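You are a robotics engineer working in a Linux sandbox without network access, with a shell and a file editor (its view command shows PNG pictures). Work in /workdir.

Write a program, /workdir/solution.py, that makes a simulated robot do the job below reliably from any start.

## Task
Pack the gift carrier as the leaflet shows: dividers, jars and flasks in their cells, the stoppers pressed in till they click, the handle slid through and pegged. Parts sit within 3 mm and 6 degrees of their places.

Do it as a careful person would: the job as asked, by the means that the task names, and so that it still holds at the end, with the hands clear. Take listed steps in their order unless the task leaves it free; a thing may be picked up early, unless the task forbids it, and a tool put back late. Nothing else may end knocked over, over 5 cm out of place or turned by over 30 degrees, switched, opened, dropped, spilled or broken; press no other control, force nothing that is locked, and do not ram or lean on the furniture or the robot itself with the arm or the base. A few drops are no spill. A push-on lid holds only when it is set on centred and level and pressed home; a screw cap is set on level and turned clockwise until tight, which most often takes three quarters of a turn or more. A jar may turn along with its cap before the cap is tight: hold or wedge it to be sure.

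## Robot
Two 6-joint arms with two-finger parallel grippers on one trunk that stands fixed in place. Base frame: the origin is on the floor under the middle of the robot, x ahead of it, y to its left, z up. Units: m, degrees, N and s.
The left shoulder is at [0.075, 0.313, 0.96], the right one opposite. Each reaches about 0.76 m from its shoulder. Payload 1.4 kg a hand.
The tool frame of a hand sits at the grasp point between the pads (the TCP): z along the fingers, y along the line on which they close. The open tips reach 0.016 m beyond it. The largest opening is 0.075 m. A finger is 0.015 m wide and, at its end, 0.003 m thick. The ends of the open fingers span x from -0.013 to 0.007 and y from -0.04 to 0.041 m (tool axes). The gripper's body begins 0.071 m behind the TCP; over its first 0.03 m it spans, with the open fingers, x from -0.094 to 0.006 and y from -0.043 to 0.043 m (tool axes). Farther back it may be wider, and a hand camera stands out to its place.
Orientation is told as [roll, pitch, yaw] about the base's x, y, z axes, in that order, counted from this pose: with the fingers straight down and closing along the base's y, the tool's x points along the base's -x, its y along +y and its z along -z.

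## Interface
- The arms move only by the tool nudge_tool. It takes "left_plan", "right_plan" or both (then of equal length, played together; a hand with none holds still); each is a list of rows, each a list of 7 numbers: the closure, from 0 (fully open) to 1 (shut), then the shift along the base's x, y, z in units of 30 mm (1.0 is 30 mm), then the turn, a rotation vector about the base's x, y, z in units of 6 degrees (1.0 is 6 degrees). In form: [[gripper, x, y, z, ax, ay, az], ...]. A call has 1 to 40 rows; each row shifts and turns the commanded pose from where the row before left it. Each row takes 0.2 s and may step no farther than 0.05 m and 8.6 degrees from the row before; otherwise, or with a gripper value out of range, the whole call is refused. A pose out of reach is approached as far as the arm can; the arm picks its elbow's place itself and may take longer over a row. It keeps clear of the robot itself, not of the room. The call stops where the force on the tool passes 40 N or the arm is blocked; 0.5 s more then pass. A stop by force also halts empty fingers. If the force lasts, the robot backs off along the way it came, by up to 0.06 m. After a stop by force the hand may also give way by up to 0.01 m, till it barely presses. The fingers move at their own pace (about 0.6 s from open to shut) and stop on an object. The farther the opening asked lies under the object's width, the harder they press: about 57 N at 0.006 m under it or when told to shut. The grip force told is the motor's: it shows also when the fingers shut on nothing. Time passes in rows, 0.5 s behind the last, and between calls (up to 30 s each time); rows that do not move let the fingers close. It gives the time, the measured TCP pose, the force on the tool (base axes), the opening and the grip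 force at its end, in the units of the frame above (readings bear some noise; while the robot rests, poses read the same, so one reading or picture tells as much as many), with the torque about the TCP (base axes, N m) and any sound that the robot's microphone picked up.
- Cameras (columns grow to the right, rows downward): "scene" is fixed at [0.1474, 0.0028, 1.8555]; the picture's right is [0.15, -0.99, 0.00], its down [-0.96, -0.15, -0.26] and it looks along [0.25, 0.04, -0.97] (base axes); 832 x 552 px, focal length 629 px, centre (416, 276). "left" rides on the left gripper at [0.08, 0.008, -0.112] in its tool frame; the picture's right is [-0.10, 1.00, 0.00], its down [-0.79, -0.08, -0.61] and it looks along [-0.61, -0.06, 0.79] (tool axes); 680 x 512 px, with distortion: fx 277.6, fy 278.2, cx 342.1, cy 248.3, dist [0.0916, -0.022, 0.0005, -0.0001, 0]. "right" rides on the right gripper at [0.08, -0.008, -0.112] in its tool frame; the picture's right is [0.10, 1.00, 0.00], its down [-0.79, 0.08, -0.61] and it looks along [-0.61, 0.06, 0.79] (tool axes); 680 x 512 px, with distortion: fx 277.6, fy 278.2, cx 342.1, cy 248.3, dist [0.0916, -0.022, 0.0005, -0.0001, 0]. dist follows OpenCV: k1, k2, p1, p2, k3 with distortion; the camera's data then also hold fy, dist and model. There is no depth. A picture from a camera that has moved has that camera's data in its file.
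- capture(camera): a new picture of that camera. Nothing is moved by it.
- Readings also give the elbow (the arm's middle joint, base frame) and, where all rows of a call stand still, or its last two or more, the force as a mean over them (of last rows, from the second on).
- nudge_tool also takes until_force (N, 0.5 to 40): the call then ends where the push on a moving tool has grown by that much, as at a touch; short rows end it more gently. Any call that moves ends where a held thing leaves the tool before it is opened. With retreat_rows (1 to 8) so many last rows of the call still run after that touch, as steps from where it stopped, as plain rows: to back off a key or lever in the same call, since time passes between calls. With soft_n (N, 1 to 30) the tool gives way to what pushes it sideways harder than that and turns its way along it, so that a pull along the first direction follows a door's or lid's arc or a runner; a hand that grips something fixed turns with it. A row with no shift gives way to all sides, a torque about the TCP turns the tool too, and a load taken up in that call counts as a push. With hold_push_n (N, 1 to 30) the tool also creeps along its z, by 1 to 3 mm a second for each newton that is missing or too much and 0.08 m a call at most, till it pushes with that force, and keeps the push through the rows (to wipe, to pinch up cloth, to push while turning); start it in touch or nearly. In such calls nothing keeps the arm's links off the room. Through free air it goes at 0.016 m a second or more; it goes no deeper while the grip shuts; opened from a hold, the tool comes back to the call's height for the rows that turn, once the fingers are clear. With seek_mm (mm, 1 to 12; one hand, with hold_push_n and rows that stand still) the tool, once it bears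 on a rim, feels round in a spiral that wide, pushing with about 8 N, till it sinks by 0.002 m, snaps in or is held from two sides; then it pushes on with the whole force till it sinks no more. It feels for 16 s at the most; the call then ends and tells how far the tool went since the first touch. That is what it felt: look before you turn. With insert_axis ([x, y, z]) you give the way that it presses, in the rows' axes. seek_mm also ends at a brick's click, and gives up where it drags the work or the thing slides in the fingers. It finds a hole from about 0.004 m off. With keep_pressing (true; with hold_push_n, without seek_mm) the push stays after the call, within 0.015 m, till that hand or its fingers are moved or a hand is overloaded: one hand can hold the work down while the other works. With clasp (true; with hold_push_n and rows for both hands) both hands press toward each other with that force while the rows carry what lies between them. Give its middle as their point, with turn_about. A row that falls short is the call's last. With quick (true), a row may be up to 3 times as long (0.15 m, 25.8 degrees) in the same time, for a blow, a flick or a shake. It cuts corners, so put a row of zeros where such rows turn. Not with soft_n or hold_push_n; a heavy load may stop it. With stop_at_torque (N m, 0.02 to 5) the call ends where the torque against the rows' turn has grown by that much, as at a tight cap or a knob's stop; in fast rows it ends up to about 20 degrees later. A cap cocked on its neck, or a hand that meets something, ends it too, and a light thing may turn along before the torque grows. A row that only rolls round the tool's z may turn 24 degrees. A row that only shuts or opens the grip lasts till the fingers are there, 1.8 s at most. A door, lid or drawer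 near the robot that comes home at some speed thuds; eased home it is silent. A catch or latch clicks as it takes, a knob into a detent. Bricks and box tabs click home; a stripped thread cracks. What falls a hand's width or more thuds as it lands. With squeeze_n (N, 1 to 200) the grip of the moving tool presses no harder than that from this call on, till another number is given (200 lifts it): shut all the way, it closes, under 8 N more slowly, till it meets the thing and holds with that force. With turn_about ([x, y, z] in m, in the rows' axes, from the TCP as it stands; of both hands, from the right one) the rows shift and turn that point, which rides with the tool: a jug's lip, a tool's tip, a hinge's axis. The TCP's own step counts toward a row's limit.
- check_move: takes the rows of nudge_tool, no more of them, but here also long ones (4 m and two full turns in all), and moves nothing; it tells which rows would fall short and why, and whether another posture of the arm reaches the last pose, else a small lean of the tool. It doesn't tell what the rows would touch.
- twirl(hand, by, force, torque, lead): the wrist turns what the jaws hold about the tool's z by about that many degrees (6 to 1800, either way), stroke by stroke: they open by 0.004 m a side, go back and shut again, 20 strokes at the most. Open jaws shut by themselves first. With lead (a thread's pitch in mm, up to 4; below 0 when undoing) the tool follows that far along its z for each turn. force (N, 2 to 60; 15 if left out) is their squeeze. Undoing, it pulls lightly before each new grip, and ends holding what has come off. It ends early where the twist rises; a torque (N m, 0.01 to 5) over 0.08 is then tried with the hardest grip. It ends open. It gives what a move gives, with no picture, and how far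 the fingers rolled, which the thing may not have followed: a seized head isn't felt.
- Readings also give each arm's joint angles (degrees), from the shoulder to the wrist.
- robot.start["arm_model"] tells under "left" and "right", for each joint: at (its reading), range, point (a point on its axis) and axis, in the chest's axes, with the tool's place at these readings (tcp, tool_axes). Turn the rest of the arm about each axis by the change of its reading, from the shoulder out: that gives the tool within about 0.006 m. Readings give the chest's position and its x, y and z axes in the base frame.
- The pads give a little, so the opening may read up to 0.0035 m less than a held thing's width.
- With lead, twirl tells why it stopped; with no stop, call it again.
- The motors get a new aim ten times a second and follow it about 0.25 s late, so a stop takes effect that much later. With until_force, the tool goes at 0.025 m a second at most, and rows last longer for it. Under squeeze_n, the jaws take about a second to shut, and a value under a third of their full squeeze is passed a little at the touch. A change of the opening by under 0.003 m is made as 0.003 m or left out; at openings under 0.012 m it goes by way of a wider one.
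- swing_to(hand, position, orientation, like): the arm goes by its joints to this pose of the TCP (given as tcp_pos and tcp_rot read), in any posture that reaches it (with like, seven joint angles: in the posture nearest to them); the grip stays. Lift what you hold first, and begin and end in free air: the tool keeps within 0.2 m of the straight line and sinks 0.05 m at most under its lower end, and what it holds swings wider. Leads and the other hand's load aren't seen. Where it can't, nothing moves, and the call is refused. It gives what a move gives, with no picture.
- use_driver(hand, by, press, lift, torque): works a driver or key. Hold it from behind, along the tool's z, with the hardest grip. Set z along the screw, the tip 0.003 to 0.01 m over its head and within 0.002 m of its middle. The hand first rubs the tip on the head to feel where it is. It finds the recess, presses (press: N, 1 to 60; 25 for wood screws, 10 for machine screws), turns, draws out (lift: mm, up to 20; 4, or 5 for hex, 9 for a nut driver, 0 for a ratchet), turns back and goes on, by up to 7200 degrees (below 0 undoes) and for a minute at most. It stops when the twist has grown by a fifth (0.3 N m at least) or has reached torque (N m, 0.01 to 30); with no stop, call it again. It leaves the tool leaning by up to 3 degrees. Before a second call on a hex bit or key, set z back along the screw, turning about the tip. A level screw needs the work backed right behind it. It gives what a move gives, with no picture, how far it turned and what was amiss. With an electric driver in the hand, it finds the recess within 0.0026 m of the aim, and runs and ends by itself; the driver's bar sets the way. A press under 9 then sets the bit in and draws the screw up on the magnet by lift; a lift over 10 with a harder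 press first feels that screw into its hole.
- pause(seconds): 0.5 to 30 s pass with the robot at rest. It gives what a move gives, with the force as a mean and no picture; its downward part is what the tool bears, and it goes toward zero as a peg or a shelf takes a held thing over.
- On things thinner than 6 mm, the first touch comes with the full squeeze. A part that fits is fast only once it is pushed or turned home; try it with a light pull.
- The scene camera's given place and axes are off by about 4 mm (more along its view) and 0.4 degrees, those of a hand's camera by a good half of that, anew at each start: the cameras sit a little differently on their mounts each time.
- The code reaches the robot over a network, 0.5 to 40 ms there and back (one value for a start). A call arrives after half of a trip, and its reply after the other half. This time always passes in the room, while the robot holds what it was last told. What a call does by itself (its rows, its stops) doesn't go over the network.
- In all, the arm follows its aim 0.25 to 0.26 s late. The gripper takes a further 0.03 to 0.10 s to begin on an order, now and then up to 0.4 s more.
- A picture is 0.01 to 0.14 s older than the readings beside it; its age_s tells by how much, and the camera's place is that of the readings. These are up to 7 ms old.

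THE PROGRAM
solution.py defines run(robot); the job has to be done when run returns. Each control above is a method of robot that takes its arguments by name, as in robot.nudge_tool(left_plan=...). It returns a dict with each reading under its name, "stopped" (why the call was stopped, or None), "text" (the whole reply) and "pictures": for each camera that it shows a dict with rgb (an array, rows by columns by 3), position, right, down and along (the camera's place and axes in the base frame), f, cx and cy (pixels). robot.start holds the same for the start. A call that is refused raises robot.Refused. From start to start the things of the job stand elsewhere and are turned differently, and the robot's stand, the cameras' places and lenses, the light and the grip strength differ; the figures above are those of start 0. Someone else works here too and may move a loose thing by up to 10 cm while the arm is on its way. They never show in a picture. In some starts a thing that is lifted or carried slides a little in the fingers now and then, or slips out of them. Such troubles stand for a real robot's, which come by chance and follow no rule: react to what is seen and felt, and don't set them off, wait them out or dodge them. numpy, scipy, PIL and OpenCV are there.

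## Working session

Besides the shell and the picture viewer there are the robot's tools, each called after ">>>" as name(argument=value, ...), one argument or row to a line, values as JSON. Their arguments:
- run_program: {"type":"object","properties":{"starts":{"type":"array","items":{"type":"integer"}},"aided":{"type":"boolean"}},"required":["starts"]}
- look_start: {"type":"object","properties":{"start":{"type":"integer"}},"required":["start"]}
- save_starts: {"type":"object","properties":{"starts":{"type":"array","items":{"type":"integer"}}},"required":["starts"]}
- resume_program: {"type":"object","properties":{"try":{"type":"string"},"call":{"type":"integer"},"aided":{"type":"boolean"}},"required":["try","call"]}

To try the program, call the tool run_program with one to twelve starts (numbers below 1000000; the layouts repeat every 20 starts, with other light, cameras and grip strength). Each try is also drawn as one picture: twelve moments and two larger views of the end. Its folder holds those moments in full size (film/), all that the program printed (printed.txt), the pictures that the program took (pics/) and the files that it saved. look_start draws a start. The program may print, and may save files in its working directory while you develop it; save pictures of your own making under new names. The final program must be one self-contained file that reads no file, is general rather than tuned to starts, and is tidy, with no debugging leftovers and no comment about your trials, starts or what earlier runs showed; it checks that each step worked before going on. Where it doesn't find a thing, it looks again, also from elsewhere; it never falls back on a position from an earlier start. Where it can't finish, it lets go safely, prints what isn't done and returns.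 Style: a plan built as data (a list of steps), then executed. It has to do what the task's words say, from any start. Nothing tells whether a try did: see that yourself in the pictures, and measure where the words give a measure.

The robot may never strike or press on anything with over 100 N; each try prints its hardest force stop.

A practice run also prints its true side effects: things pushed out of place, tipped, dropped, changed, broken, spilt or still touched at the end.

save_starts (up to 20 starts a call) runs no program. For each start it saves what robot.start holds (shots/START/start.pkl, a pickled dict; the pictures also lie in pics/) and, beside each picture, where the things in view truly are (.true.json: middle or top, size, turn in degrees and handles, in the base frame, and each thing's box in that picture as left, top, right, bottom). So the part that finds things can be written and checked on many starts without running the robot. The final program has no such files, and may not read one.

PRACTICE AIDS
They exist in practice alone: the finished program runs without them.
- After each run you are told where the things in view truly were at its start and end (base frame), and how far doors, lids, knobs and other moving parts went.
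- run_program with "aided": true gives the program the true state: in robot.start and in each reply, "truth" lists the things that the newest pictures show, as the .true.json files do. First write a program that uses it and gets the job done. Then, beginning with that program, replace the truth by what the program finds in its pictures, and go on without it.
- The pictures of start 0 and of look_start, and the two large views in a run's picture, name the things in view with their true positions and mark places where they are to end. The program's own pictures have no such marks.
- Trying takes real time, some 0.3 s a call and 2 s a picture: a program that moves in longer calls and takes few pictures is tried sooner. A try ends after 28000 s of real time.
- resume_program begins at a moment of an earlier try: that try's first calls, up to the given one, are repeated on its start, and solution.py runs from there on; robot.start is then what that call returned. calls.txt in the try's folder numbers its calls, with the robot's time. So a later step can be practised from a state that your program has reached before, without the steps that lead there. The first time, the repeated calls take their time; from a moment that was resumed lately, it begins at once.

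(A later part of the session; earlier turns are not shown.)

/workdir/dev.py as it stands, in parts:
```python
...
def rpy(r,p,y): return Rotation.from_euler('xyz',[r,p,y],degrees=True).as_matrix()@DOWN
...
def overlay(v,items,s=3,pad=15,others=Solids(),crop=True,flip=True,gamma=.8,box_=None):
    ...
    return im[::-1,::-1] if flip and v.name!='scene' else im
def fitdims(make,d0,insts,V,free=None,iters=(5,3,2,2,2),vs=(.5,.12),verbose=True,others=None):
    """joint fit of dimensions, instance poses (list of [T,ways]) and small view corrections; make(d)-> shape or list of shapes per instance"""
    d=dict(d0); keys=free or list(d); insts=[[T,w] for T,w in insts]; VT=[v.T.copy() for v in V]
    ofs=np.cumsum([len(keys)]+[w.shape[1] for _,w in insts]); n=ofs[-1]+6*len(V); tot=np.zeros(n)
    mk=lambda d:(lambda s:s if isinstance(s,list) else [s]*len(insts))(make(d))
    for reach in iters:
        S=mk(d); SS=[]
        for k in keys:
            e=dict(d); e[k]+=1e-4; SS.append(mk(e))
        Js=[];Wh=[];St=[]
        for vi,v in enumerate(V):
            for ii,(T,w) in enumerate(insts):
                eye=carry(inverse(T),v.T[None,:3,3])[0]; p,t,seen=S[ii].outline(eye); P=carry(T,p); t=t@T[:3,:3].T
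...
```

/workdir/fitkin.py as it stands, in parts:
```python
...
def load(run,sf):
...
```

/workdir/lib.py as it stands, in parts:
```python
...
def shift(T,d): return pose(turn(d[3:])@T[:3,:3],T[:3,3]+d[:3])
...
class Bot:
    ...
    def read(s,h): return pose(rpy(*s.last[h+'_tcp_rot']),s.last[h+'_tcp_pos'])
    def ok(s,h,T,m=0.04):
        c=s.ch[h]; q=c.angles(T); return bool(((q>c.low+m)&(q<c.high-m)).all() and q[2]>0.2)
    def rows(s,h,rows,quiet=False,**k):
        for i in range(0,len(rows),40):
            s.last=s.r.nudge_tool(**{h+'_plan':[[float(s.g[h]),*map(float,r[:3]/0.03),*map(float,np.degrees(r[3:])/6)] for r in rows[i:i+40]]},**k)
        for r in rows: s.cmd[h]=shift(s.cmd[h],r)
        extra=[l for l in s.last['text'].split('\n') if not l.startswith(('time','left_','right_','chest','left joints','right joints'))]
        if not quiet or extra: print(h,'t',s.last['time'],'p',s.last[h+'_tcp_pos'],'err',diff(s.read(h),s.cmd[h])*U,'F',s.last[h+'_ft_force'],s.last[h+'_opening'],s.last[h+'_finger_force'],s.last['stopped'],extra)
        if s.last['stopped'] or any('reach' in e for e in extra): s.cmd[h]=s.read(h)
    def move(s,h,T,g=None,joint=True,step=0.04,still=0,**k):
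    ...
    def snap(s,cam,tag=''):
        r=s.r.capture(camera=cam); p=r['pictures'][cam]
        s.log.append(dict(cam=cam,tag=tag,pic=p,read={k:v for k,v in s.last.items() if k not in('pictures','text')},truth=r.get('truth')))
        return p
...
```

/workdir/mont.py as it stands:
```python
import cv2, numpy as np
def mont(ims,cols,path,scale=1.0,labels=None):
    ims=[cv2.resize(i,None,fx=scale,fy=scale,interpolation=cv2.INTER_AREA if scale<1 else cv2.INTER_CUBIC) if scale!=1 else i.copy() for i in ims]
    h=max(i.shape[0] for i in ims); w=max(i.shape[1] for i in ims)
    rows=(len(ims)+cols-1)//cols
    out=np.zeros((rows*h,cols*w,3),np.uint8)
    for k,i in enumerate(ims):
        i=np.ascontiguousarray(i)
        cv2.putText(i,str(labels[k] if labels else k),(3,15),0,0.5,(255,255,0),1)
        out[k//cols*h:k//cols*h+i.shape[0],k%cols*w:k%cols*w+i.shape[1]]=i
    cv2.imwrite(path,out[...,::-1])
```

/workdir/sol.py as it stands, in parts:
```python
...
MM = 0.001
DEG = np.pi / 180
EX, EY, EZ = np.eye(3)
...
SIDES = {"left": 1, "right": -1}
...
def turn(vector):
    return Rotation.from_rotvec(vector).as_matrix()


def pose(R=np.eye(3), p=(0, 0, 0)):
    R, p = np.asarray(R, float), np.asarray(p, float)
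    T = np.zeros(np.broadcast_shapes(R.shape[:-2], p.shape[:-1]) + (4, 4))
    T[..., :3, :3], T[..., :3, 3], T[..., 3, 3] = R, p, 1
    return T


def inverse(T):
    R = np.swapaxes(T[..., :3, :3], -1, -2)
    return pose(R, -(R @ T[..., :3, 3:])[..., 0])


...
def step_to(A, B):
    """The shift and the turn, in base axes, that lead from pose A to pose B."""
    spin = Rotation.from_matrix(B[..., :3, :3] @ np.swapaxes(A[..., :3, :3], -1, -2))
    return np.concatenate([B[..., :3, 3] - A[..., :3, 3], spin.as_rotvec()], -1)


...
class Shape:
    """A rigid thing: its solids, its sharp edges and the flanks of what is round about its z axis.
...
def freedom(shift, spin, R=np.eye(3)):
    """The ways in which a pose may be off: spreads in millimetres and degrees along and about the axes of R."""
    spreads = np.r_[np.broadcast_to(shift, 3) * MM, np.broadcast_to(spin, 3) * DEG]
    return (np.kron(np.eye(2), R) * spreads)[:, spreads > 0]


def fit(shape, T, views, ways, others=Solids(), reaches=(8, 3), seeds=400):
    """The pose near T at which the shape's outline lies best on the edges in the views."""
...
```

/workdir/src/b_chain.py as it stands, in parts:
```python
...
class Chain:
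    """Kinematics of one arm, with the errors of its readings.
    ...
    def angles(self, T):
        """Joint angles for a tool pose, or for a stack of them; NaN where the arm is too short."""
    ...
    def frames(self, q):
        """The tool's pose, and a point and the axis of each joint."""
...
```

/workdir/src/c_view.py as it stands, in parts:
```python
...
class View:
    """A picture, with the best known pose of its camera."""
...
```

View /workdir/v/a.png

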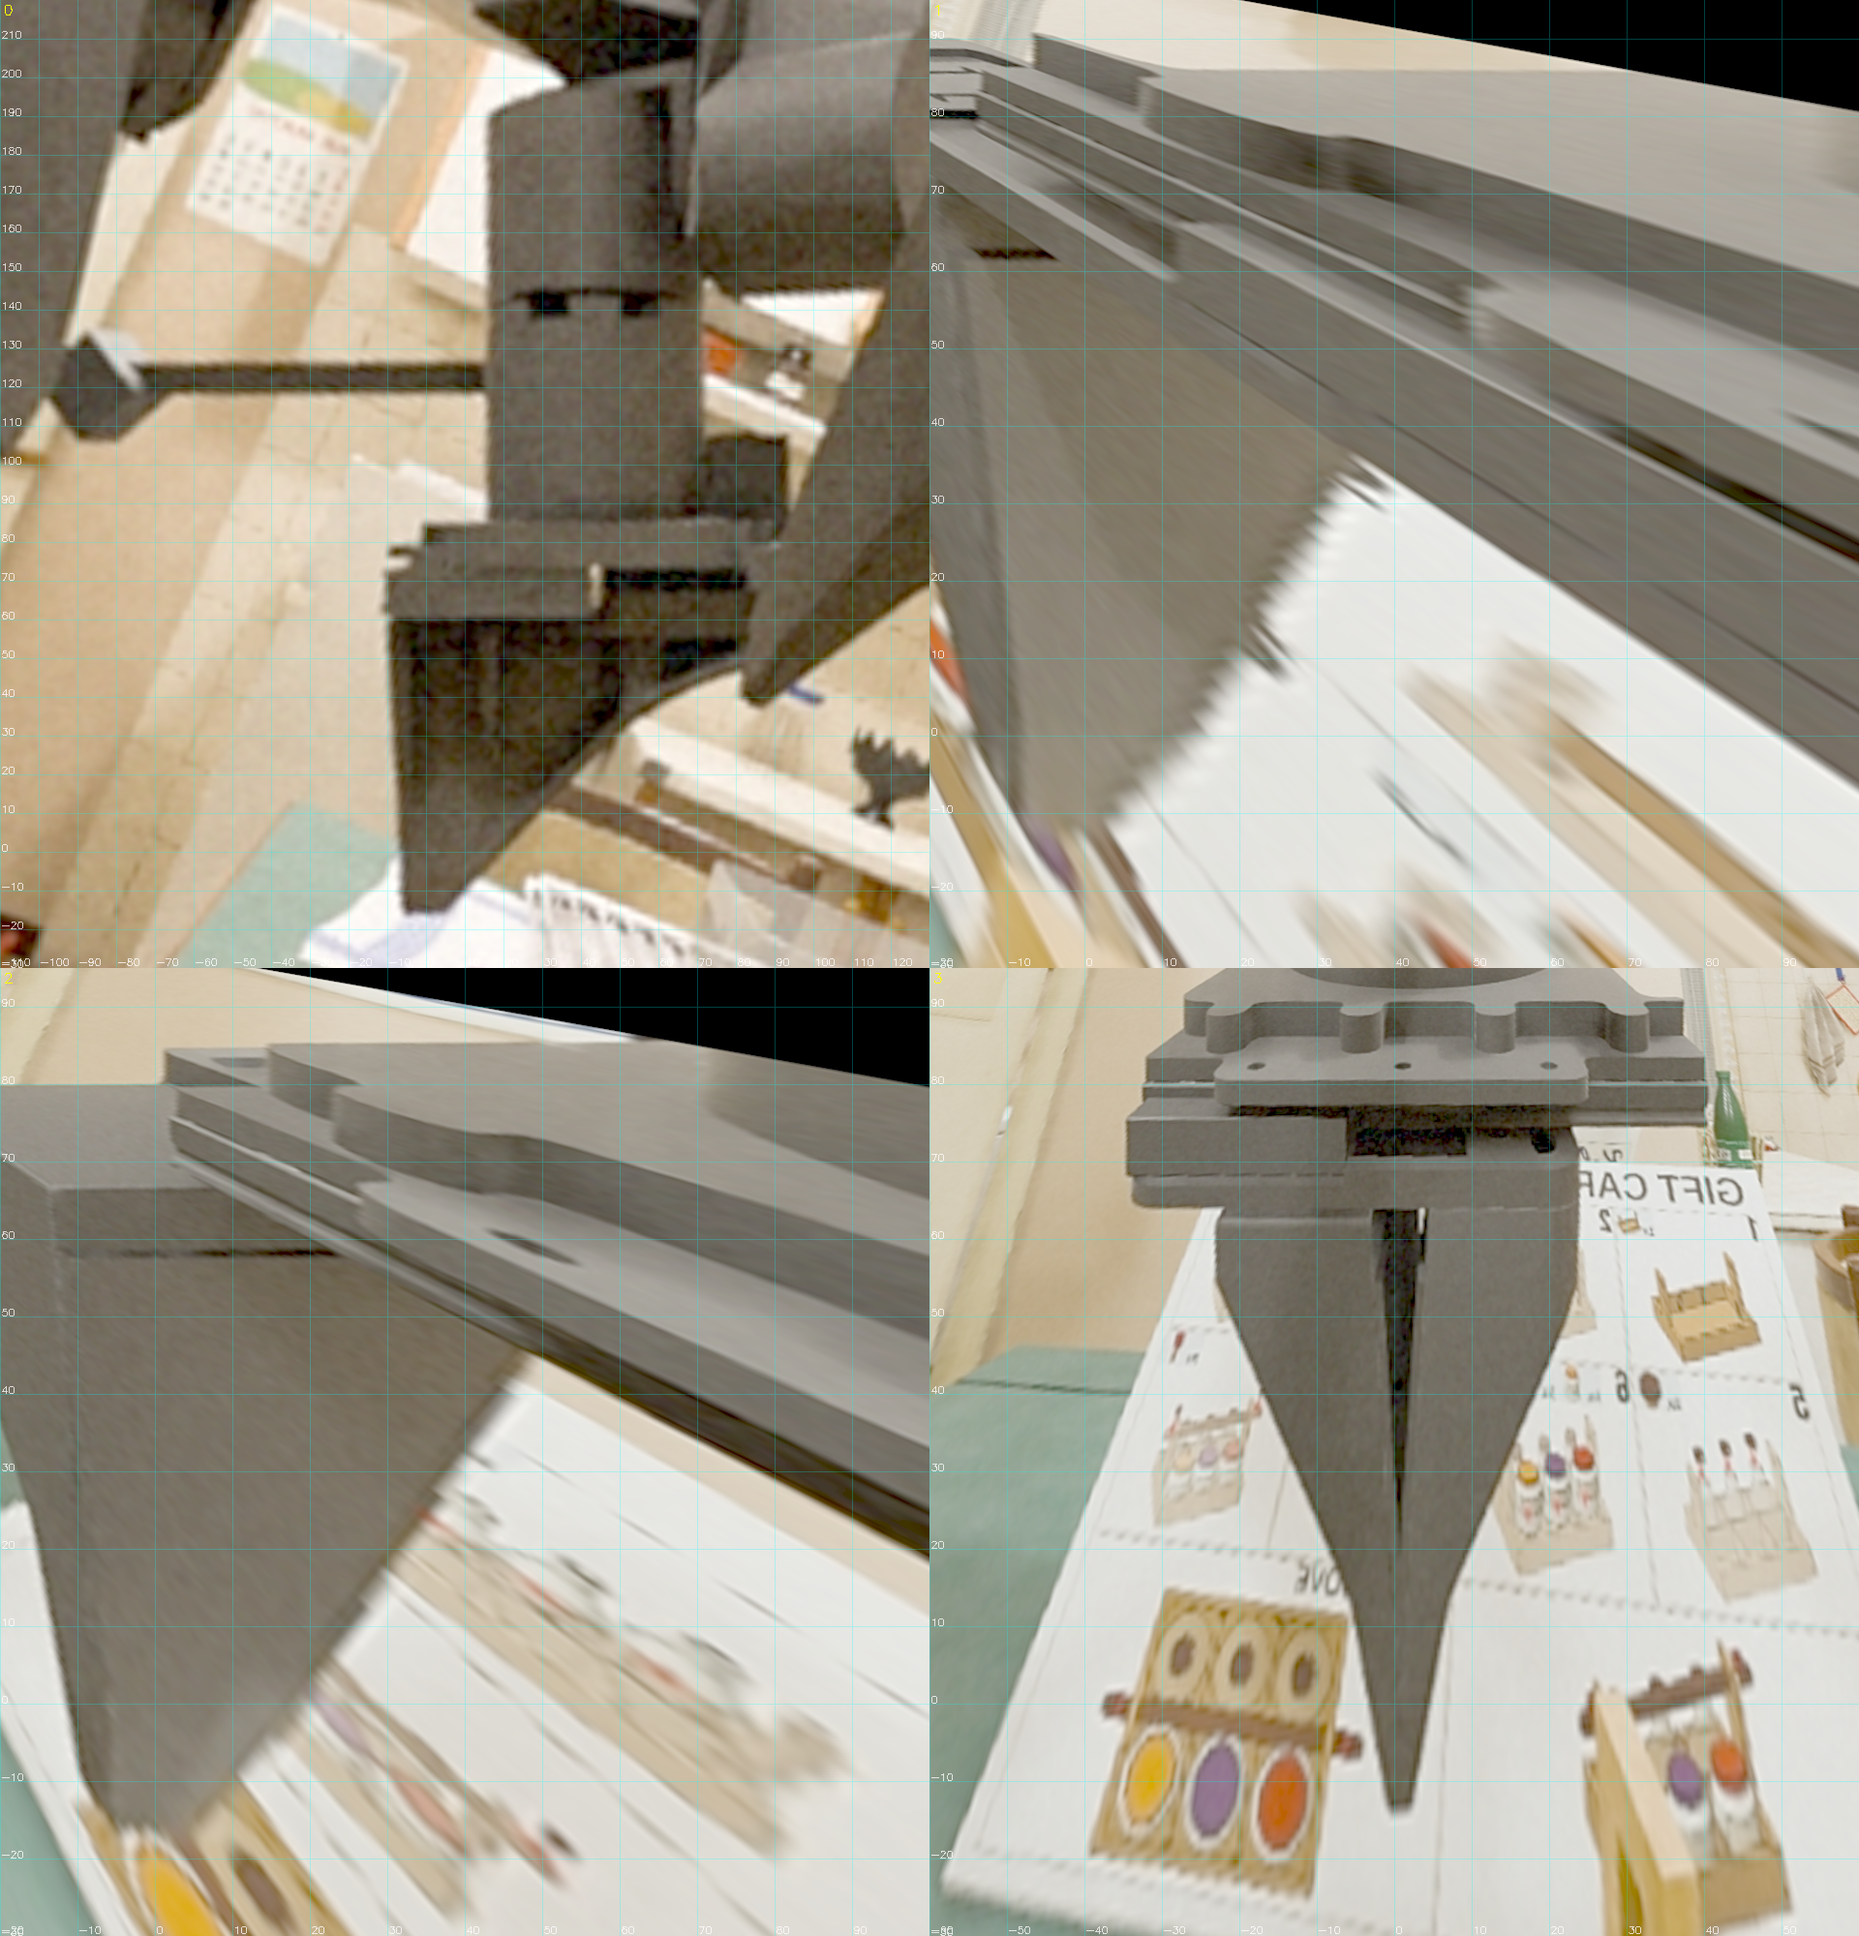

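```bash
cd /workdir && cat >> dev.py <<'E'
def truth(n):
    import json
    out={}
    for c in('left','right','scene'):
        for t in json.load(open(f'/workdir/shots/{n}/pics/000_{c}.true.json'))['things']: out[(t['name'],tuple(t['centre']))]=t
    return list(out.values())
E
python - <<'E'
from dev import *
for n in range(20):
    T=truth(n); g=lambda s:[t for t in T if s in t['name']]
    c=g('gift')[0]; l=g('long')
    print(n,c['centre'][:2],c['yaw'],'| long',[(t['centre'][:2],t['yaw']) for t in l],'| fl',[(t['centre'][:2],t['tilt']) for t in g('brandy')],len(T))
E
cat > solution.py <<'E'
import sys; sys.path.insert(0,'/workdir')
from lib import *
def run(robot):
    b=Bot(robot); rng=np.random.default_rng(2); L=[]
    park={h:pose(rpy(0,-10,0),[0.27,0.47*s,1.03]) for h,s in(('left',1),('right',-1))}
    for h in park: b.move(h,park[h],quiet=True)
    h='left'; c=b.ch[h]
    def rec(tag):
        q=c.angles(b.read(h)); qc=c.angles(b.cmd[h]); L.append((tag,b.last['time'],qc,q,b.last[h+'_ft_force'],b.last[h+'_torque']))
        print(tag,b.last['time'],np.degrees(qc-q),np.degrees(q-q0),b.last[h+'_ft_force'])
    T=pose(rpy(0,-20,-20),[.45,.2,.99]); q0=c.angles(T)
    b.move(h,T,quiet=True); rec('arr')
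    for i in range(3): b.last=robot.pause(seconds=1.5); rec('pause')
    for i in range(2): b.rows(h,[np.zeros(6)]*3,quiet=True); rec('zero')
    st=np.radians([.15,.15,.15,.3,.4,.6]); q=q0.copy()
    for s in [1]*8+[-1]*14+[1]*8:
        q=q+s*st; b.move(h,c.frames(q)[0],quiet=True); rec('s%d'%s)
    for i in range(2): b.last=robot.pause(seconds=3); rec('pause')
    pickle.dump(L,open('L.pkl','wb'))
    # carrier
    car=[t for t in robot.start['truth'] if 'gift' in t['name']][0]
    C=pose(turn(EZ*np.radians(car['yaw'])),[*car['centre'][:2],.76])
    b.move(h,park[h],quiet=True); h='right'
    R=C[:3,:3]@turn(EY*np.radians(10))@np.array([[1,0,0],[0,-1,0],[0,0,-1.]])
    if not b.ok(h,pose(R,C[:3,3]+[-.07,0,.1])): R=C[:3,:3]@np.array([[-1,0,0],[0,1,0],[0,0,-1.]])
    P=C[:3,3]+C[:3,:3]@[0,-.0675,.03]
    print([b.ok(h,pose(R,P+[0,0,z])) for z in(0,.1,.2)])
    b.move(h,pose(R,P+[-.04,0,.2])); b.move(h,pose(R,P+[0,0,.07])); b.snap(h)
    b.move(h,pose(R,P+[0,0,.01]),joint=False,until_force=12); print(b.last['text'])
    b.move(h,b.cmd[h],g=1,still=4); b.snap(h)
    b.move(h,shift(b.cmd[h],np.array([-.09,0,0,0,0,0])),step=.01,joint=False)
    b.move(h,b.cmd[h],g=0,still=4)
    b.move(h,shift(b.cmd[h],np.array([0,0,-.06,0,0,0])),step=.005,joint=False,until_force=12); print(b.last['text'])
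    for i in range(3):
        b.rows(h,[np.zeros(6)]*2)
    b.move(h,shift(b.cmd[h],np.array([0,0,.12,0,0,0])),joint=False)
E
```

```text
0 [0.505, 0.102] -93.0 | long [([0.604, -0.207], -86.0)] | fl [([0.566, 0.451], 0), ([0.566, 0.363], 0), ([0.566, 0.275], 0)] 16
1 [0.493, 0.04] -101.0 | long [([0.601, -0.252], -85.0)] | fl [([0.568, 0.408], 0), ([0.568, 0.32], 0), ([0.568, 0.232], 0)] 16
2 [0.406, 0.036] -66.0 | long [([0.554, -0.296], -96.0)] | fl [([0.551, 0.53], 91), ([0.516, 0.356], 0), ([0.507, 0.209], 0)] 16
3 [0.345, 0.007] -72.0 | long [([0.494, -0.303], -95.0)] | fl [([0.531, 0.479], 16), ([0.443, 0.375], 0), ([0.468, 0.232], 0)] 16
4 [0.443, 0.048] -118.0 | long [([0.551, -0.27], -91.0)] | fl [([0.51, 0.419], 0), ([0.512, 0.331], 0), ([0.515, 0.243], 0)] 16
5 [0.491, -0.052] -102.0 | long [([0.604, -0.368], -96.0)] | fl [([0.552, 0.324], 0), ([0.568, 0.22], 0), ([0.568, 0.132], 0)] 16
6 [0.426, 0.081] -76.0 | long [([0.547, -0.198], -88.0)] | fl [([0.521, 0.59], 91), ([0.518, 0.37], 0), ([0.518, 0.282], 0)] 16
7 [0.505, -0.066] -110.0 | long [([0.594, -0.352], -86.0)] | fl [([0.593, 0.344], 0), ([0.571, 0.242], 0), ([0.568, 0.132], 0)] 16
8 [0.465, 0.037] -116.0 | long [([0.603, -0.276], -95.0)] | fl [([0.552, 0.408], 0), ([0.568, 0.32], 0), ([0.568, 0.232], 0)] 16
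9 [0.445, 0.043] -89.0 | long [([0.55, -0.25], -90.0)] | fl [([0.475, 0.452], 0), ([0.518, 0.32], 0), ([0.518, 0.232], 0)] 16
10 [0.425, 0.036] -93.0 | long [([0.492, -0.233], -85.0)] | fl [([0.457, 0.42], 0), ([0.468, 0.32], 0), ([0.473, 0.204], 0)] 16
11 [0.432, -0.081] -100.0 | long [([0.558, -0.368], -92.0)] | fl [([0.523, 0.297], 0), ([0.511, 0.193], 0), ([0.499, 0.091], 0)] 16
12 [0.432, 0.008] -101.0 | long [([0.543, -0.265], -90.0)] | fl [([0.509, 0.43], 0), ([0.514, 0.328], 0), ([0.501, 0.206], 0)] 16
13 [0.431, 0.123] -85.0 | long [([0.549, -0.153], -85.0)] | fl [([0.517, 0.538], 0), ([0.518, 0.42], 0), ([0.518, 0.332], 0)] 16
14 [0.523, -0.01] -90.0 | long [([0.599, -0.288], -91.0)] | fl [([0.564, 0.38], 0), ([0.554, 0.282], 0), ([0.572, 0.181], 0)] 16
15 [0.475, 0.054] -89.0 | long [([0.553, -0.244], -84.0)] | fl [([0.509, 0.537], 91), ([0.518, 0.32], 0), ([0.518, 0.232], 0)] 16
16 [0.437, 0.033] -102.0 | long [([0.547, -0.256], -94.0)] | fl [([0.518, 0.458], 0), ([0.518, 0.37], 0), ([0.518, 0.282], 0)] 16
17 [0.469, 0.138] -95.0 | long [([0.599, -0.143], -87.0)] | fl [([0.598, 0.55], 0), ([0.564, 0.398], 0), ([0.567, 0.314], 0)] 16
18 [0.434, 0.046] -88.0 | long [([0.543, -0.221], -91.0)] | fl [([0.525, 0.49], 0), ([0.524, 0.364], 0), ([0.52, 0.276], 0)] 16
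19 [0.518, -0.022] -88.0 | long [([0.591, -0.301], -92.0)] | fl [([0.549, 0.379], 0), ([0.558, 0.275], 0), ([0.544, 0.154], 0)] 16
```

>>> run_program(
  starts=[16],
  aided=true,
)

```text
start 16: the program ran to its end; ended at 67 s after 54 calls; force stops 0; side effects: none; picture: runs/005_start16/film.png
truly, at the start (base frame, m): gift carrier middle [0.437, 0.033, 0.846], turned -102.0 degrees; long card divider middle [0.547, -0.256, 0.798], turned -94.0 degrees; carrier handle middle [0.397, -0.246, 0.787], turned -94.0 degrees; small ajvar jar middle [0.418, 0.282, 0.818], turned -90.0 degrees; brandy flask middle [0.518, 0.458, 0.827], turned -90.0 degrees; small plum butter jar middle [0.437, 0.49, 0.818], turned -55.0 degrees; brandy flask middle [0.518, 0.37, 0.827], turned -90.0 degrees; small apricot jar middle [0.399, 0.379, 0.818], turned -177.0 degrees; brandy flask middle [0.518, 0.282, 0.827], turned -90.0 degrees; short card divider middle [0.497, -0.253, 0.798], turned -94.0 degrees; handle peg middle [0.358, -0.338, 0.777], turned -35.0 degrees; short card divider middle [0.449, -0.25, 0.798], turned -94.0 degrees; handle peg middle [0.419, -0.331, 0.777], turned -2.0 degrees; flask stopper middle [0.299, 0.451, 0.783], turned 55.0 degrees; flask stopper middle [0.333, 0.37, 0.784], turned -90.0 degrees; flask stopper middle [0.333, 0.282, 0.784], turned -90.0 degrees
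truly, at the end (base frame, m): gift carrier middle [0.353, 0.038, 0.846], turned -99.0 degrees; long card divider middle [0.547, -0.256, 0.798], turned -94.0 degrees; carrier handle middle [0.397, -0.246, 0.787], turned -94.0 degrees; small ajvar jar middle [0.418, 0.282, 0.818], turned -90.0 degrees; brandy flask middle [0.518, 0.458, 0.827], turned -90.0 degrees; small plum butter jar middle [0.437, 0.49, 0.818], turned -55.0 degrees; brandy flask middle [0.518, 0.37, 0.827], turned -90.0 degrees; small apricot jar middle [0.399, 0.379, 0.818], turned -177.0 degrees; brandy flask middle [0.518, 0.282, 0.827], turned -90.0 degrees; short card divider middle [0.497, -0.253, 0.798], turned -94.0 degrees; handle peg middle [0.358, -0.338, 0.777], turned -35.0 degrees; short card divider middle [0.449, -0.25, 0.798], turned -94.0 degrees; handle peg middle [0.419, -0.331, 0.777], turned -2.0 degrees; flask stopper middle [0.299, 0.451, 0.783], turned 55.0 degrees; flask stopper middle [0.333, 0.37, 0.784], turned -90.0 degrees; flask stopper middle [0.333, 0.282, 0.784], turned -90.0 degrees
_opening: 0.0751
right_finger_force: 0.0
right_joint angles: [49.0, 51.2, 0.0, 70.6, 49.7, 85.4, -28.1]
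right_elbow: [0.2079, -0.1302, 1.1252]
right joints allow a turn about the tool's z of: [150.0, -90.0]
chest position: [-0.0001, 0.0001, 0.9599]
chest axes: [[1.0, 0.0, 0.0], [0.0, 1.0, 0.0], [0.0, 0.0, 1.0]]
right t 56.6 p [0.3708, 0.0456, 0.8018] err [-0.18 -1.43  1.8  -0.02 -0.1  -0.52] F [3.5, 3.8, 3.8] 0.0078 56.8 None []
right t 59.1 p [0.2878, 0.0469, 0.802] err [ 6.82 -0.13  2.    0.06 -1.22  0.79] F [4.5, 4.4, 3.6] 0.0078 57.2 None []
right t 61.1 p [0.283, 0.0452, 0.7999] err [ 2.02 -1.83 -0.1  -0.2  -0.46  0.31] F [2.2, 2.5, -0.8] 0.0748 0.0 None []
right t 63.1 p [0.2834, 0.0457, 0.7821] err [ 2.42 -1.33 42.1  -0.24 -0.65  0.18] F [1.1, 1.7, 0.4] 0.0748 0.1 stopped in row 8 (right hand): the force on the tool changed by as much as was asked; the commanded pose now lies on the row's line, as far along as the tool got ["stopped in row 8 (right hand): the force on the tool changed by as much as was asked; the commanded pose now lies on the row's line, as far along as the tool got"]
time: 63.1
left_tcp_pos: [0.27, 0.4732, 1.0306]
left_tcp_rot: [0.3, -9.8, 0.4]
left_ft_force: [0.0, -1.9, 0.3]
left_torque: [0.02, -0.01, -0.04]
left_opening: 0.0751
left_finger_force: 0.1
left_joint angles: [-37.5, 1.3, 0.0, 90.7, 79.9, 84.3, -36.6]
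left_elbow: [0.0809, 0.3161, 1.224]
right_tcp_pos: [0.2834, 0.0457, 0.7821]
right_tcp_rot: [-0.7, -9.9, 78.3]
right_ft_force: [1.1, 1.7, 0.4]
right_torque: [-0.07, -0.03, 0.0]
right_opening: 0.0748
right_finger_force: 0.1
right_joint angles: [58.1, 41.9, 0.0, 92.9, 35.6, 87.3, -19.9]
right_elbow: [0.1639, -0.1329, 1.1559]
right joints allow a turn about the tool's z of: [140.0, -100.0]
chest position: [-0.0001, 0.0001, 0.9599]
chest axes: [[1.0, 0.0, 0.0], [0.0, 1.0, 0.0], [0.0, 0.0, 1.0]]
stopped in row 8 (right hand): the force on the tool changed by as much as was asked; the commanded pose now lies on the row's line, as far along as the tool got
right t 64.0 p [0.2824, 0.0463, 0.782] err [-1.    0.6  -0.1   0.02  0.1   0.02] F [-2.3, -4.3, 0.3] 0.0748 0.0 None []
right t 65.0 p [0.2824, 0.0464, 0.782] err [-1.    0.7  -0.1   0.12  0.08  0.02] F [-2.2, -5.1, 1.7] 0.0748 0.1 None []
right t 65.9 p [0.2824, 0.0464, 0.782] err [-1.    0.7  -0.1   0.12  0.08  0.02] F [-2.2, -4.3, 0.9] 0.0748 0.0 None []
right t 67.0 p [0.2866, 0.0514, 0.8949] err [ 3.2   5.7  -7.2   1.49 -0.71  0.03] F [-0.1, -0.5, -1.9] 0.0748 0.0 None []
```

```bash
cd /workdir && head -42 runs/005_start16/printed.txt
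```

```text
arr 6.4 [-0.39  0.42 -0.21 -0.8   0.74 -1.14] [ 0.39 -0.42  0.21  0.8  -0.74  1.14] [-1.5, 0.5, -0.4]
pause 8.4 [-0.32  0.45 -0.32 -0.27  0.4  -0.59] [ 0.32 -0.45  0.32  0.27 -0.4   0.59] [-1.9, 0.8, -1.2]
pause 10.4 [-0.32  0.45 -0.34 -0.25  0.4  -0.59] [ 0.32 -0.45  0.34  0.25 -0.4   0.59] [-2.6, 0.6, -0.2]
pause 12.4 [-0.32  0.43 -0.31 -0.26  0.4  -0.59] [ 0.32 -0.43  0.31  0.26 -0.4   0.59] [-2.9, 1.1, -0.3]
zero 13.6 [-0.32  0.43 -0.34 -0.24  0.4  -0.59] [ 0.32 -0.43  0.34  0.24 -0.4   0.59] [-2.0, 1.0, 0.3]
zero 14.7 [-0.32  0.43 -0.34 -0.24  0.4  -0.59] [ 0.32 -0.43  0.34  0.24 -0.4   0.59] [-2.0, 1.1, -0.2]
s1 15.4 [-0.2   0.13 -0.01 -0.02  0.47 -0.03] [ 0.35  0.02  0.16  0.32 -0.07  0.63] [-5.8, 2.1, -3.1]
s1 16.1 [-0.02  0.2   0.2   0.22  0.55  0.31] [0.32 0.1  0.1  0.38 0.25 0.89] [0.7, -1.4, 1.1]
s1 16.8 [-0.04 -0.03  0.36  0.25  0.56  0.34] [0.49 0.48 0.09 0.65 0.64 1.46] [-2.1, -0.1, -0.7]
s1 17.6 [-0.09  0.02  0.22  0.37  0.74  0.45] [0.69 0.58 0.38 0.83 0.86 1.95] [-1.6, 0.2, 1.4]
s1 18.3 [-0.23  0.01  0.1   0.38  0.65  0.36] [0.98 0.74 0.65 1.12 1.35 2.64] [-6.0, 0.6, -2.9]
s1 19.0 [-0.06  0.16 -0.17  0.51  0.4   0.47] [0.96 0.74 1.07 1.29 2.   3.13] [1.0, -0.9, 0.1]
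s1 19.7 [-0.01 -0.04  0.19  0.32  0.41  0.66] [1.06 1.09 0.86 1.78 2.39 3.54] [-5.3, 0.4, -3.5]
s1 20.6 [-0.03  0.01  0.28  0.07  0.55  0.28] [1.23 1.19 0.92 2.33 2.65 4.52] [-2.6, 0.6, 0.9]
s-1 21.3 [-0.03 -0.32  0.54 -0.25  0.07 -0.26] [1.08 1.37 0.51 2.35 2.73 4.46] [-5.4, 1.5, -2.2]
s-1 22.0 [-0.07 -0.35  0.13 -0.44 -0.29 -0.66] [0.97 1.25 0.77 2.24 2.69 4.26] [0.8, -0.1, -0.7]
s-1 22.7 [-0.15 -0.42  0.07 -0.49 -0.34 -0.78] [0.9  1.17 0.68 1.99 2.34 3.78] [3.6, -0.4, -0.5]
s-1 23.4 [-0.1  -0.48 -0.09 -0.45 -0.34 -0.79] [0.7  1.08 0.69 1.65 1.94 3.19] [0.7, 0.9, -2.2]
s-1 24.2 [ 0.05 -0.39 -0.16 -0.53 -0.46 -0.69] [0.4  0.84 0.61 1.43 1.66 2.49] [2.9, -0.5, -0.7]
s-1 24.9 [ 0.02 -0.38 -0.13 -0.64 -0.5  -0.57] [0.28 0.68 0.43 1.24 1.3  1.77] [1.1, 0.1, -0.7]
s-1 25.6 [-0.05 -0.06 -0.46 -0.27 -0.59 -0.78] [0.2  0.21 0.61 0.57 0.99 1.38] [2.3, 1.2, 0.1]
s-1 26.3 [-0.1  -0.13 -0.31 -0.2  -0.5  -0.77] [0.1  0.13 0.31 0.2  0.5  0.77] [4.5, -0.8, 0.9]
s-1 27.1 [-0.16 -0.18 -0.04 -0.38 -0.36 -0.7 ] [ 0.01  0.03 -0.11  0.08 -0.04  0.1 ] [-1.5, 0.7, -2.0]
s-1 27.8 [-0.08 -0.04 -0.36 -0.21 -0.56 -0.6 ] [-0.22 -0.26  0.06 -0.39 -0.24 -0.6 ] [6.6, -1.3, 1.2]
s-1 28.5 [-0.11 -0.23 -0.05 -0.47 -0.44 -0.61] [-0.34 -0.22 -0.4  -0.43 -0.76 -1.19] [-2.6, 1.5, -2.3]
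s-1 29.2 [-0.01 -0.17 -0.12 -0.55 -0.58 -0.5 ] [-0.59 -0.43 -0.48 -0.65 -1.02 -1.9 ] [-0.8, 0.8, -2.4]
s-1 29.9 [-0.05 -0.25 -0.11 -0.69 -0.65 -0.61] [-0.7  -0.5  -0.64 -0.81 -1.35 -2.39] [0.0, -0.1, -2.2]
s-1 30.7 [-0.17 -0.1  -0.29 -0.47 -0.55 -0.61] [-0.73 -0.8  -0.61 -1.33 -1.85 -2.99] [3.9, 0.4, 1.1]
s1 31.4 [-0.16  0.09 -0.25  0.11 -0.06  0.05] [-0.59 -0.84 -0.5  -1.61 -1.94 -3.05] [-3.8, 1.2, -2.4]
s1 32.1 [-0.13  0.21 -0.41  0.33  0.24  0.34] [-0.47 -0.81 -0.19 -1.53 -1.84 -2.74] [1.7, -1.6, 0.6]
s1 32.8 [ 0.01  0.37 -0.6   0.66  0.42  0.46] [-0.46 -0.82  0.15 -1.56 -1.62 -2.26] [1.8, -1.6, 1.7]
s1 33.6 [ 0.01  0.27 -0.35  0.81  0.35  0.46] [-0.31 -0.57  0.05 -1.41 -1.15 -1.66] [-3.2, 0.5, -0.9]
s1 34.3 [-0.07  0.42 -0.34  0.76  0.54  0.46] [-0.08 -0.57  0.19 -1.06 -0.94 -1.06] [-1.2, -0.6, 0.7]
s1 35.0 [ 0.02  0.23 -0.19  0.82  0.56  0.61] [-0.02 -0.23  0.19 -0.82 -0.56 -0.61] [0.4, -0.1, 1.4]
s1 35.7 [-0.06  0.12 -0.4   0.77  0.53  0.49] [ 0.21  0.03  0.55 -0.47 -0.13  0.11] [-4.9, 0.8, -2.8]
s1 36.5 [ 0.06  0.16 -0.33  0.82  0.36  0.57] [ 0.24  0.14  0.63 -0.22  0.44  0.63] [2.8, -1.4, 2.1]
pause 40.0 [ 0.03  0.26 -0.67  0.87  0.25  0.54] [ 0.27  0.04  0.97 -0.27  0.55  0.66] [3.1, -1.4, 0.8]
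pause 43.5 [ 0.02  0.19 -0.59  0.75  0.24  0.53] [ 0.28  0.11  0.89 -0.15  0.56  0.67] [2.8, -1.6, 1.2]
[True, True, False]
right t 50.2 p [0.3283, 0.0501, 0.9915] err [-2.68  3.07  1.5   0.69 -0.14  0.6 ] F [-4.9, -6.8, -4.1] 0.0751 0.1 None []
right t 51.5 p [0.366, 0.0408, 0.8629] err [-4.98 -6.23  2.9  -1.24  0.88 -0.8 ] F [-0.4, -0.4, 2.1] 0.0751 0.1 None []
right t 54.5 p [0.3693, 0.0445, 0.8027] err [-1.68 -2.53  2.7  -0.39  0.09 -0.6 ] F [-0.7, -0.3, 2.4] 0.0751 0.0 None []
```

View /workdir/runs/005_start16/film.png

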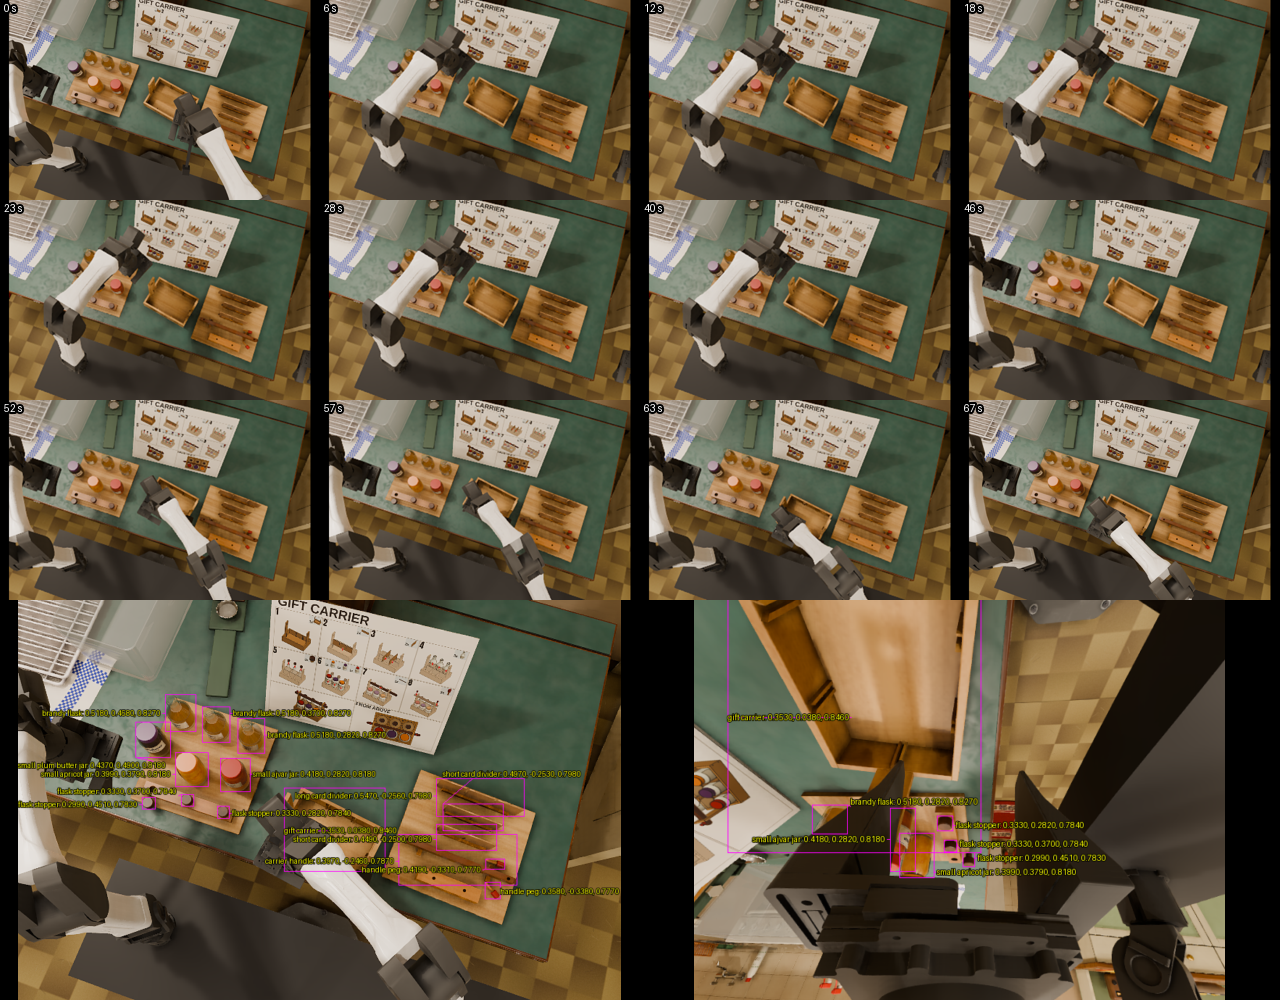

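```bash
cd /workdir && cat > t9.py <<'E'
from dev import *
V=[];sides=[]
for n in range(20):
    S=pickle.load(open(f'shots/{n}/start.pkl','rb'))
    for h in SIDES:
        c=Chain(S,h); v=View(h,S['pictures'][h]); v.T=c.given_mount; v.free[[0,1,-1,-2]]=0; v.op=S[h+'_opening']; V.append(v)
print([v.op for v in V])
def fingers(d,g=75):
    E=[]
    for s in(1,-1):
        P=np.array([(d['x0'],d['t0'],d['z0']),(d['x1'],d['t1'],d['z1']),(d['x2'],d['t2'],d['z2']),(d['x2'],d['t2'],-62)])*[1,s,1]+[0,s*g/2,0]
        for a,b in zip(P,P[1:]): E.append([a,b,EX,EX])
        a,b=np.array([(d['bx0'],0,d['z0']),(d['bx1'],d['by1'],-15)])*[1,s,1]+[0,s*g/2,0]
        E.append([a,b,-s*EY,-s*EY])
        E.append([P[0],P[0]*[1,0,1]+[0,s*g/2,0],EX,EX])
    return Shape([],[np.array(E,float)],spacing=1.137)
d=dict(x0=6,t0=1.6,z0=16,x1=7.3,t1=6.5,z1=-15,x2=9,t2=23,z2=-55,bx0=-5,bx1=-34,by1=0)
def seats(d,reaches=(12,5,3)):
    out=[]
    for v in V:
        c=Chain(S,v.name); v.T=c.given_mount
        F=v.T; m=fit(fingers(d),np.eye(4),[v],freedom(2.3,.4),reaches=reaches,seeds=1500)
        v.T=inverse(m.T)@F; out.append([*step_to(F,v.T)*U,m.score])
    return np.array(out)
o=seats(d); print(o.mean(0),o.std(0),o[:,-1].min())
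d,_=fitdims(fingers,d,[(np.eye(4),freedom(1e-6,0))],V,free=['t0','x1','t1','z1','t2','z2','bx0','bx1','x2'],vs=(1,.2),iters=(3,2,2,2))
o=seats(d); print(o.mean(0),o.std(0),o[:,-1].min()); print(o[:12])
mont([overlay(V[i],[(fingers(d),np.eye(4))],box_=1000) for i in(0,1,32,11)],2,'v/a.png')
E
python t9.py
```

```text
[0.075, 0.075, 0.075, 0.075, 0.075, 0.075, 0.075, 0.075, 0.0749, 0.0749, 0.0749, 0.0749, 0.0749, 0.0749, 0.075, 0.075, 0.0749, 0.0749, 0.075, 0.075, 0.075, 0.075, 0.075, 0.075, 0.0749, 0.0749, 0.0749, 0.0749, 0.0749, 0.0749, 0.0751, 0.0751, 0.0751, 0.0751, 0.075, 0.075, 0.075, 0.075, 0.075, 0.075]
[ 0.77  0.19  2.62 -0.02 -1.15  0.06  0.78] [1.86 1.27 2.69 0.21 0.21 0.12 0.03] 0.7041985941604664
score 0.87 n 8480 t0=2.38(0.06) x1=7.61(0.25) t1=6.52(0.15) z1=-12.07(0.37) t2=21.61(0.31) z2=-55.13(0.29) bx0=-7.02(0.20) bx1=-29.06(0.20) x2=10.84(0.36)
[ 1.36 -0.08  2.93 -0.07 -0.98 -0.04  0.9 ] [1.9  1.24 2.78 0.22 0.14 0.12 0.03] 0.8113282340107473
[[-0.01 -1.39  5.58 -0.16 -0.92 -0.12  0.9 ]
 [ 2.65 -0.19  1.77  0.27 -1.09 -0.11  0.81]
 [ 4.45 -0.16 -0.53 -0.22 -0.81  0.    0.92]
 [ 1.01  0.04  6.77  0.12 -0.75 -0.06  0.9 ]
 [ 1.65  0.28  5.96 -0.26 -0.77  0.1   0.93]
 [-0.11  0.14  2.54  0.02 -1.12 -0.09  0.91]
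 [ 1.79 -3.59  1.38 -0.24 -1.08  0.07  0.92]
 [ 2.31  3.31  1.85 -0.1  -0.79  0.23  0.88]
 [-0.64  1.37  3.69 -0.1  -1.13 -0.02  0.94]
 [-2.73  0.07  5.3  -0.08 -1.08  0.11  0.89]
 [ 1.56  0.32  3.1  -0.36 -0.8   0.01  0.9 ]
 [ 0.49  1.77  8.11  0.28 -1.15  0.13  0.88]]
```

View /workdir/v/a.png

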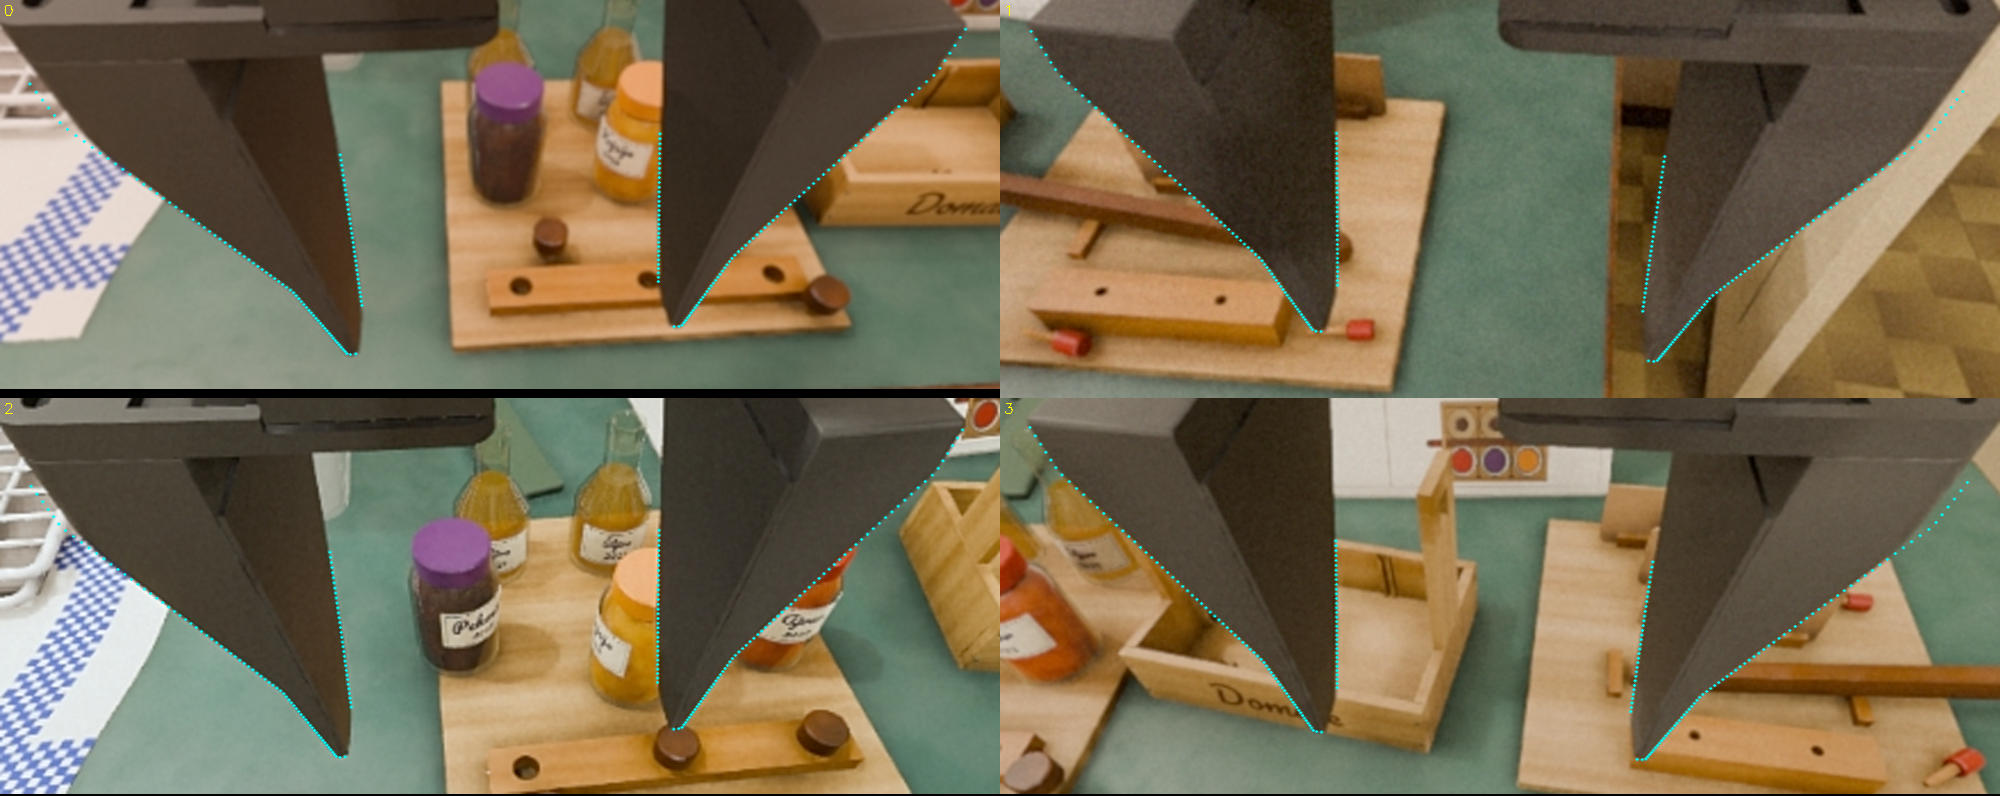

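```bash
cd /workdir && python - <<'E'
s=open('dev.py').read()
s=s.replace("verbose=True,others=None):","verbose=True,others=None,centres=None):").replace("    mk=lambda d:","    if centres is not None: tot[ofs[-1]:]=np.concatenate([step_to(c,v.T)/np.repeat([vs[0]*MM,vs[1]*DEG],3) for c,v in zip(centres,V)])\n    mk=lambda d:")
open('dev.py','w').write(s)
s=open('t9.py').read()
s=s[:s.index('o=seats(d); print(o.mean(0)')]
s=s.replace(",(d['x2'],d['t2'],-62)]","]").replace("z2=-55","z2=-50").replace("t2=23","t2=21").replace("print([v.op for v in V])","")
s+='''
o=seats(d)
cen=[Chain(S,v.name).given_mount for v in V]
for k in range(3):
    d,_=fitdims(fingers,d,[(np.eye(4),freedom(1e-6,0))],V,free=['x0','t0','x1','t1','z1','t2','bx0','bx1','x2'],vs=(2.3,.2),iters=(4,3,2,2),centres=cen)
    o=np.array([step_to(c,v.T)*U for c,v in zip(cen,V)]); print(o.mean(0),o.std(0))
print(o[32:34])
ch,W,pts,TT=pickle.load(open('cal16b.pkl','rb'))
for h in SIDES: print(ch[h].errors[12:18]*U)
for i in(55,57,59,61,63,65,54,58):
    v=W[i]; v.free[:]=1; v.T=ch[v.name].mount
    m=fit(fingers(d,v.opening*1000),np.eye(4),[v],freedom(2.3,.1),reaches=(12,5,3),seeds=1500); print(i,step_to(np.eye(4),m.T)*U,m.score)
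    v.T=inverse(m.T)@v.T
mont([overlay(W[i],[(fingers(d,W[i].opening*1000),np.eye(4))],box_=900) for i in(55,57)],2,'v/a.png')
'''
open('t9.py','w').write(s)
E
python t9.py
```

```text
score 0.91 n 7680 x0=6.05(0.39) t0=2.78(0.10) x1=7.36(0.40) t1=6.82(0.15) z1=-12.58(0.46) t2=21.19(0.46) bx0=-5.54(0.41) bx1=-28.75(0.41) x2=8.44(0.50)
[-0.14  0.07  0.65 -0.04  0.01  0.01] [1.93 1.17 2.76 0.12 0.09 0.06]
score 0.91 n 7680 x0=6.16(0.39) t0=2.78(0.10) x1=7.41(0.40) t1=6.86(0.15) z1=-12.48(0.46) t2=21.25(0.46) bx0=-5.40(0.41) bx1=-28.60(0.41) x2=8.50(0.50)
[-0.02  0.07  0.63 -0.04  0.01  0.01] [1.94 1.17 2.76 0.12 0.09 0.06]
score 0.91 n 7680 x0=6.17(0.39) t0=2.79(0.10) x1=7.43(0.40) t1=6.85(0.15) z1=-12.48(0.46) t2=21.26(0.46) bx0=-5.38(0.41) bx1=-28.59(0.41) x2=8.50(0.50)
[-0.    0.07  0.62 -0.04  0.01  0.01] [1.94 1.17 2.77 0.12 0.09 0.06]
[[ 1.74  0.2  -0.96 -0.01 -0.06 -0.03]
 [-2.1  -0.11  5.44 -0.13 -0.07  0.03]]
[ 1.98  0.85 -1.57  0.04 -0.17 -0.01]
[-2.36 -0.23  4.59 -0.26 -0.21 -0.01]
55 [-0.13  0.5  -0.45  0.   -0.03  0.  ] 0.9463950687036654
57 [-5.31  0.19  6.37  0.03 -0.14  0.  ] 0.6761119139834602
59 [ 0.02  0.51 -0.64 -0.   -0.01  0.01] 0.9108176701473495
61 [ 2.41 -0.76 -1.2   0.07 -0.   -0.03] 0.5912738315506018
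63 [ 0.11  0.55 -0.56 -0.04 -0.07  0.03] 0.8844971110397951
65 [-4.62  0.25  5.52  0.04 -0.13 -0.  ] 0.6447911860237532
54 [-0.64  0.15 -0.73 -0.03  0.04  0.02] 0.9017642800218622
58 [-0.58  0.15 -0.89 -0.03  0.05  0.03] 0.9038498401945644
```

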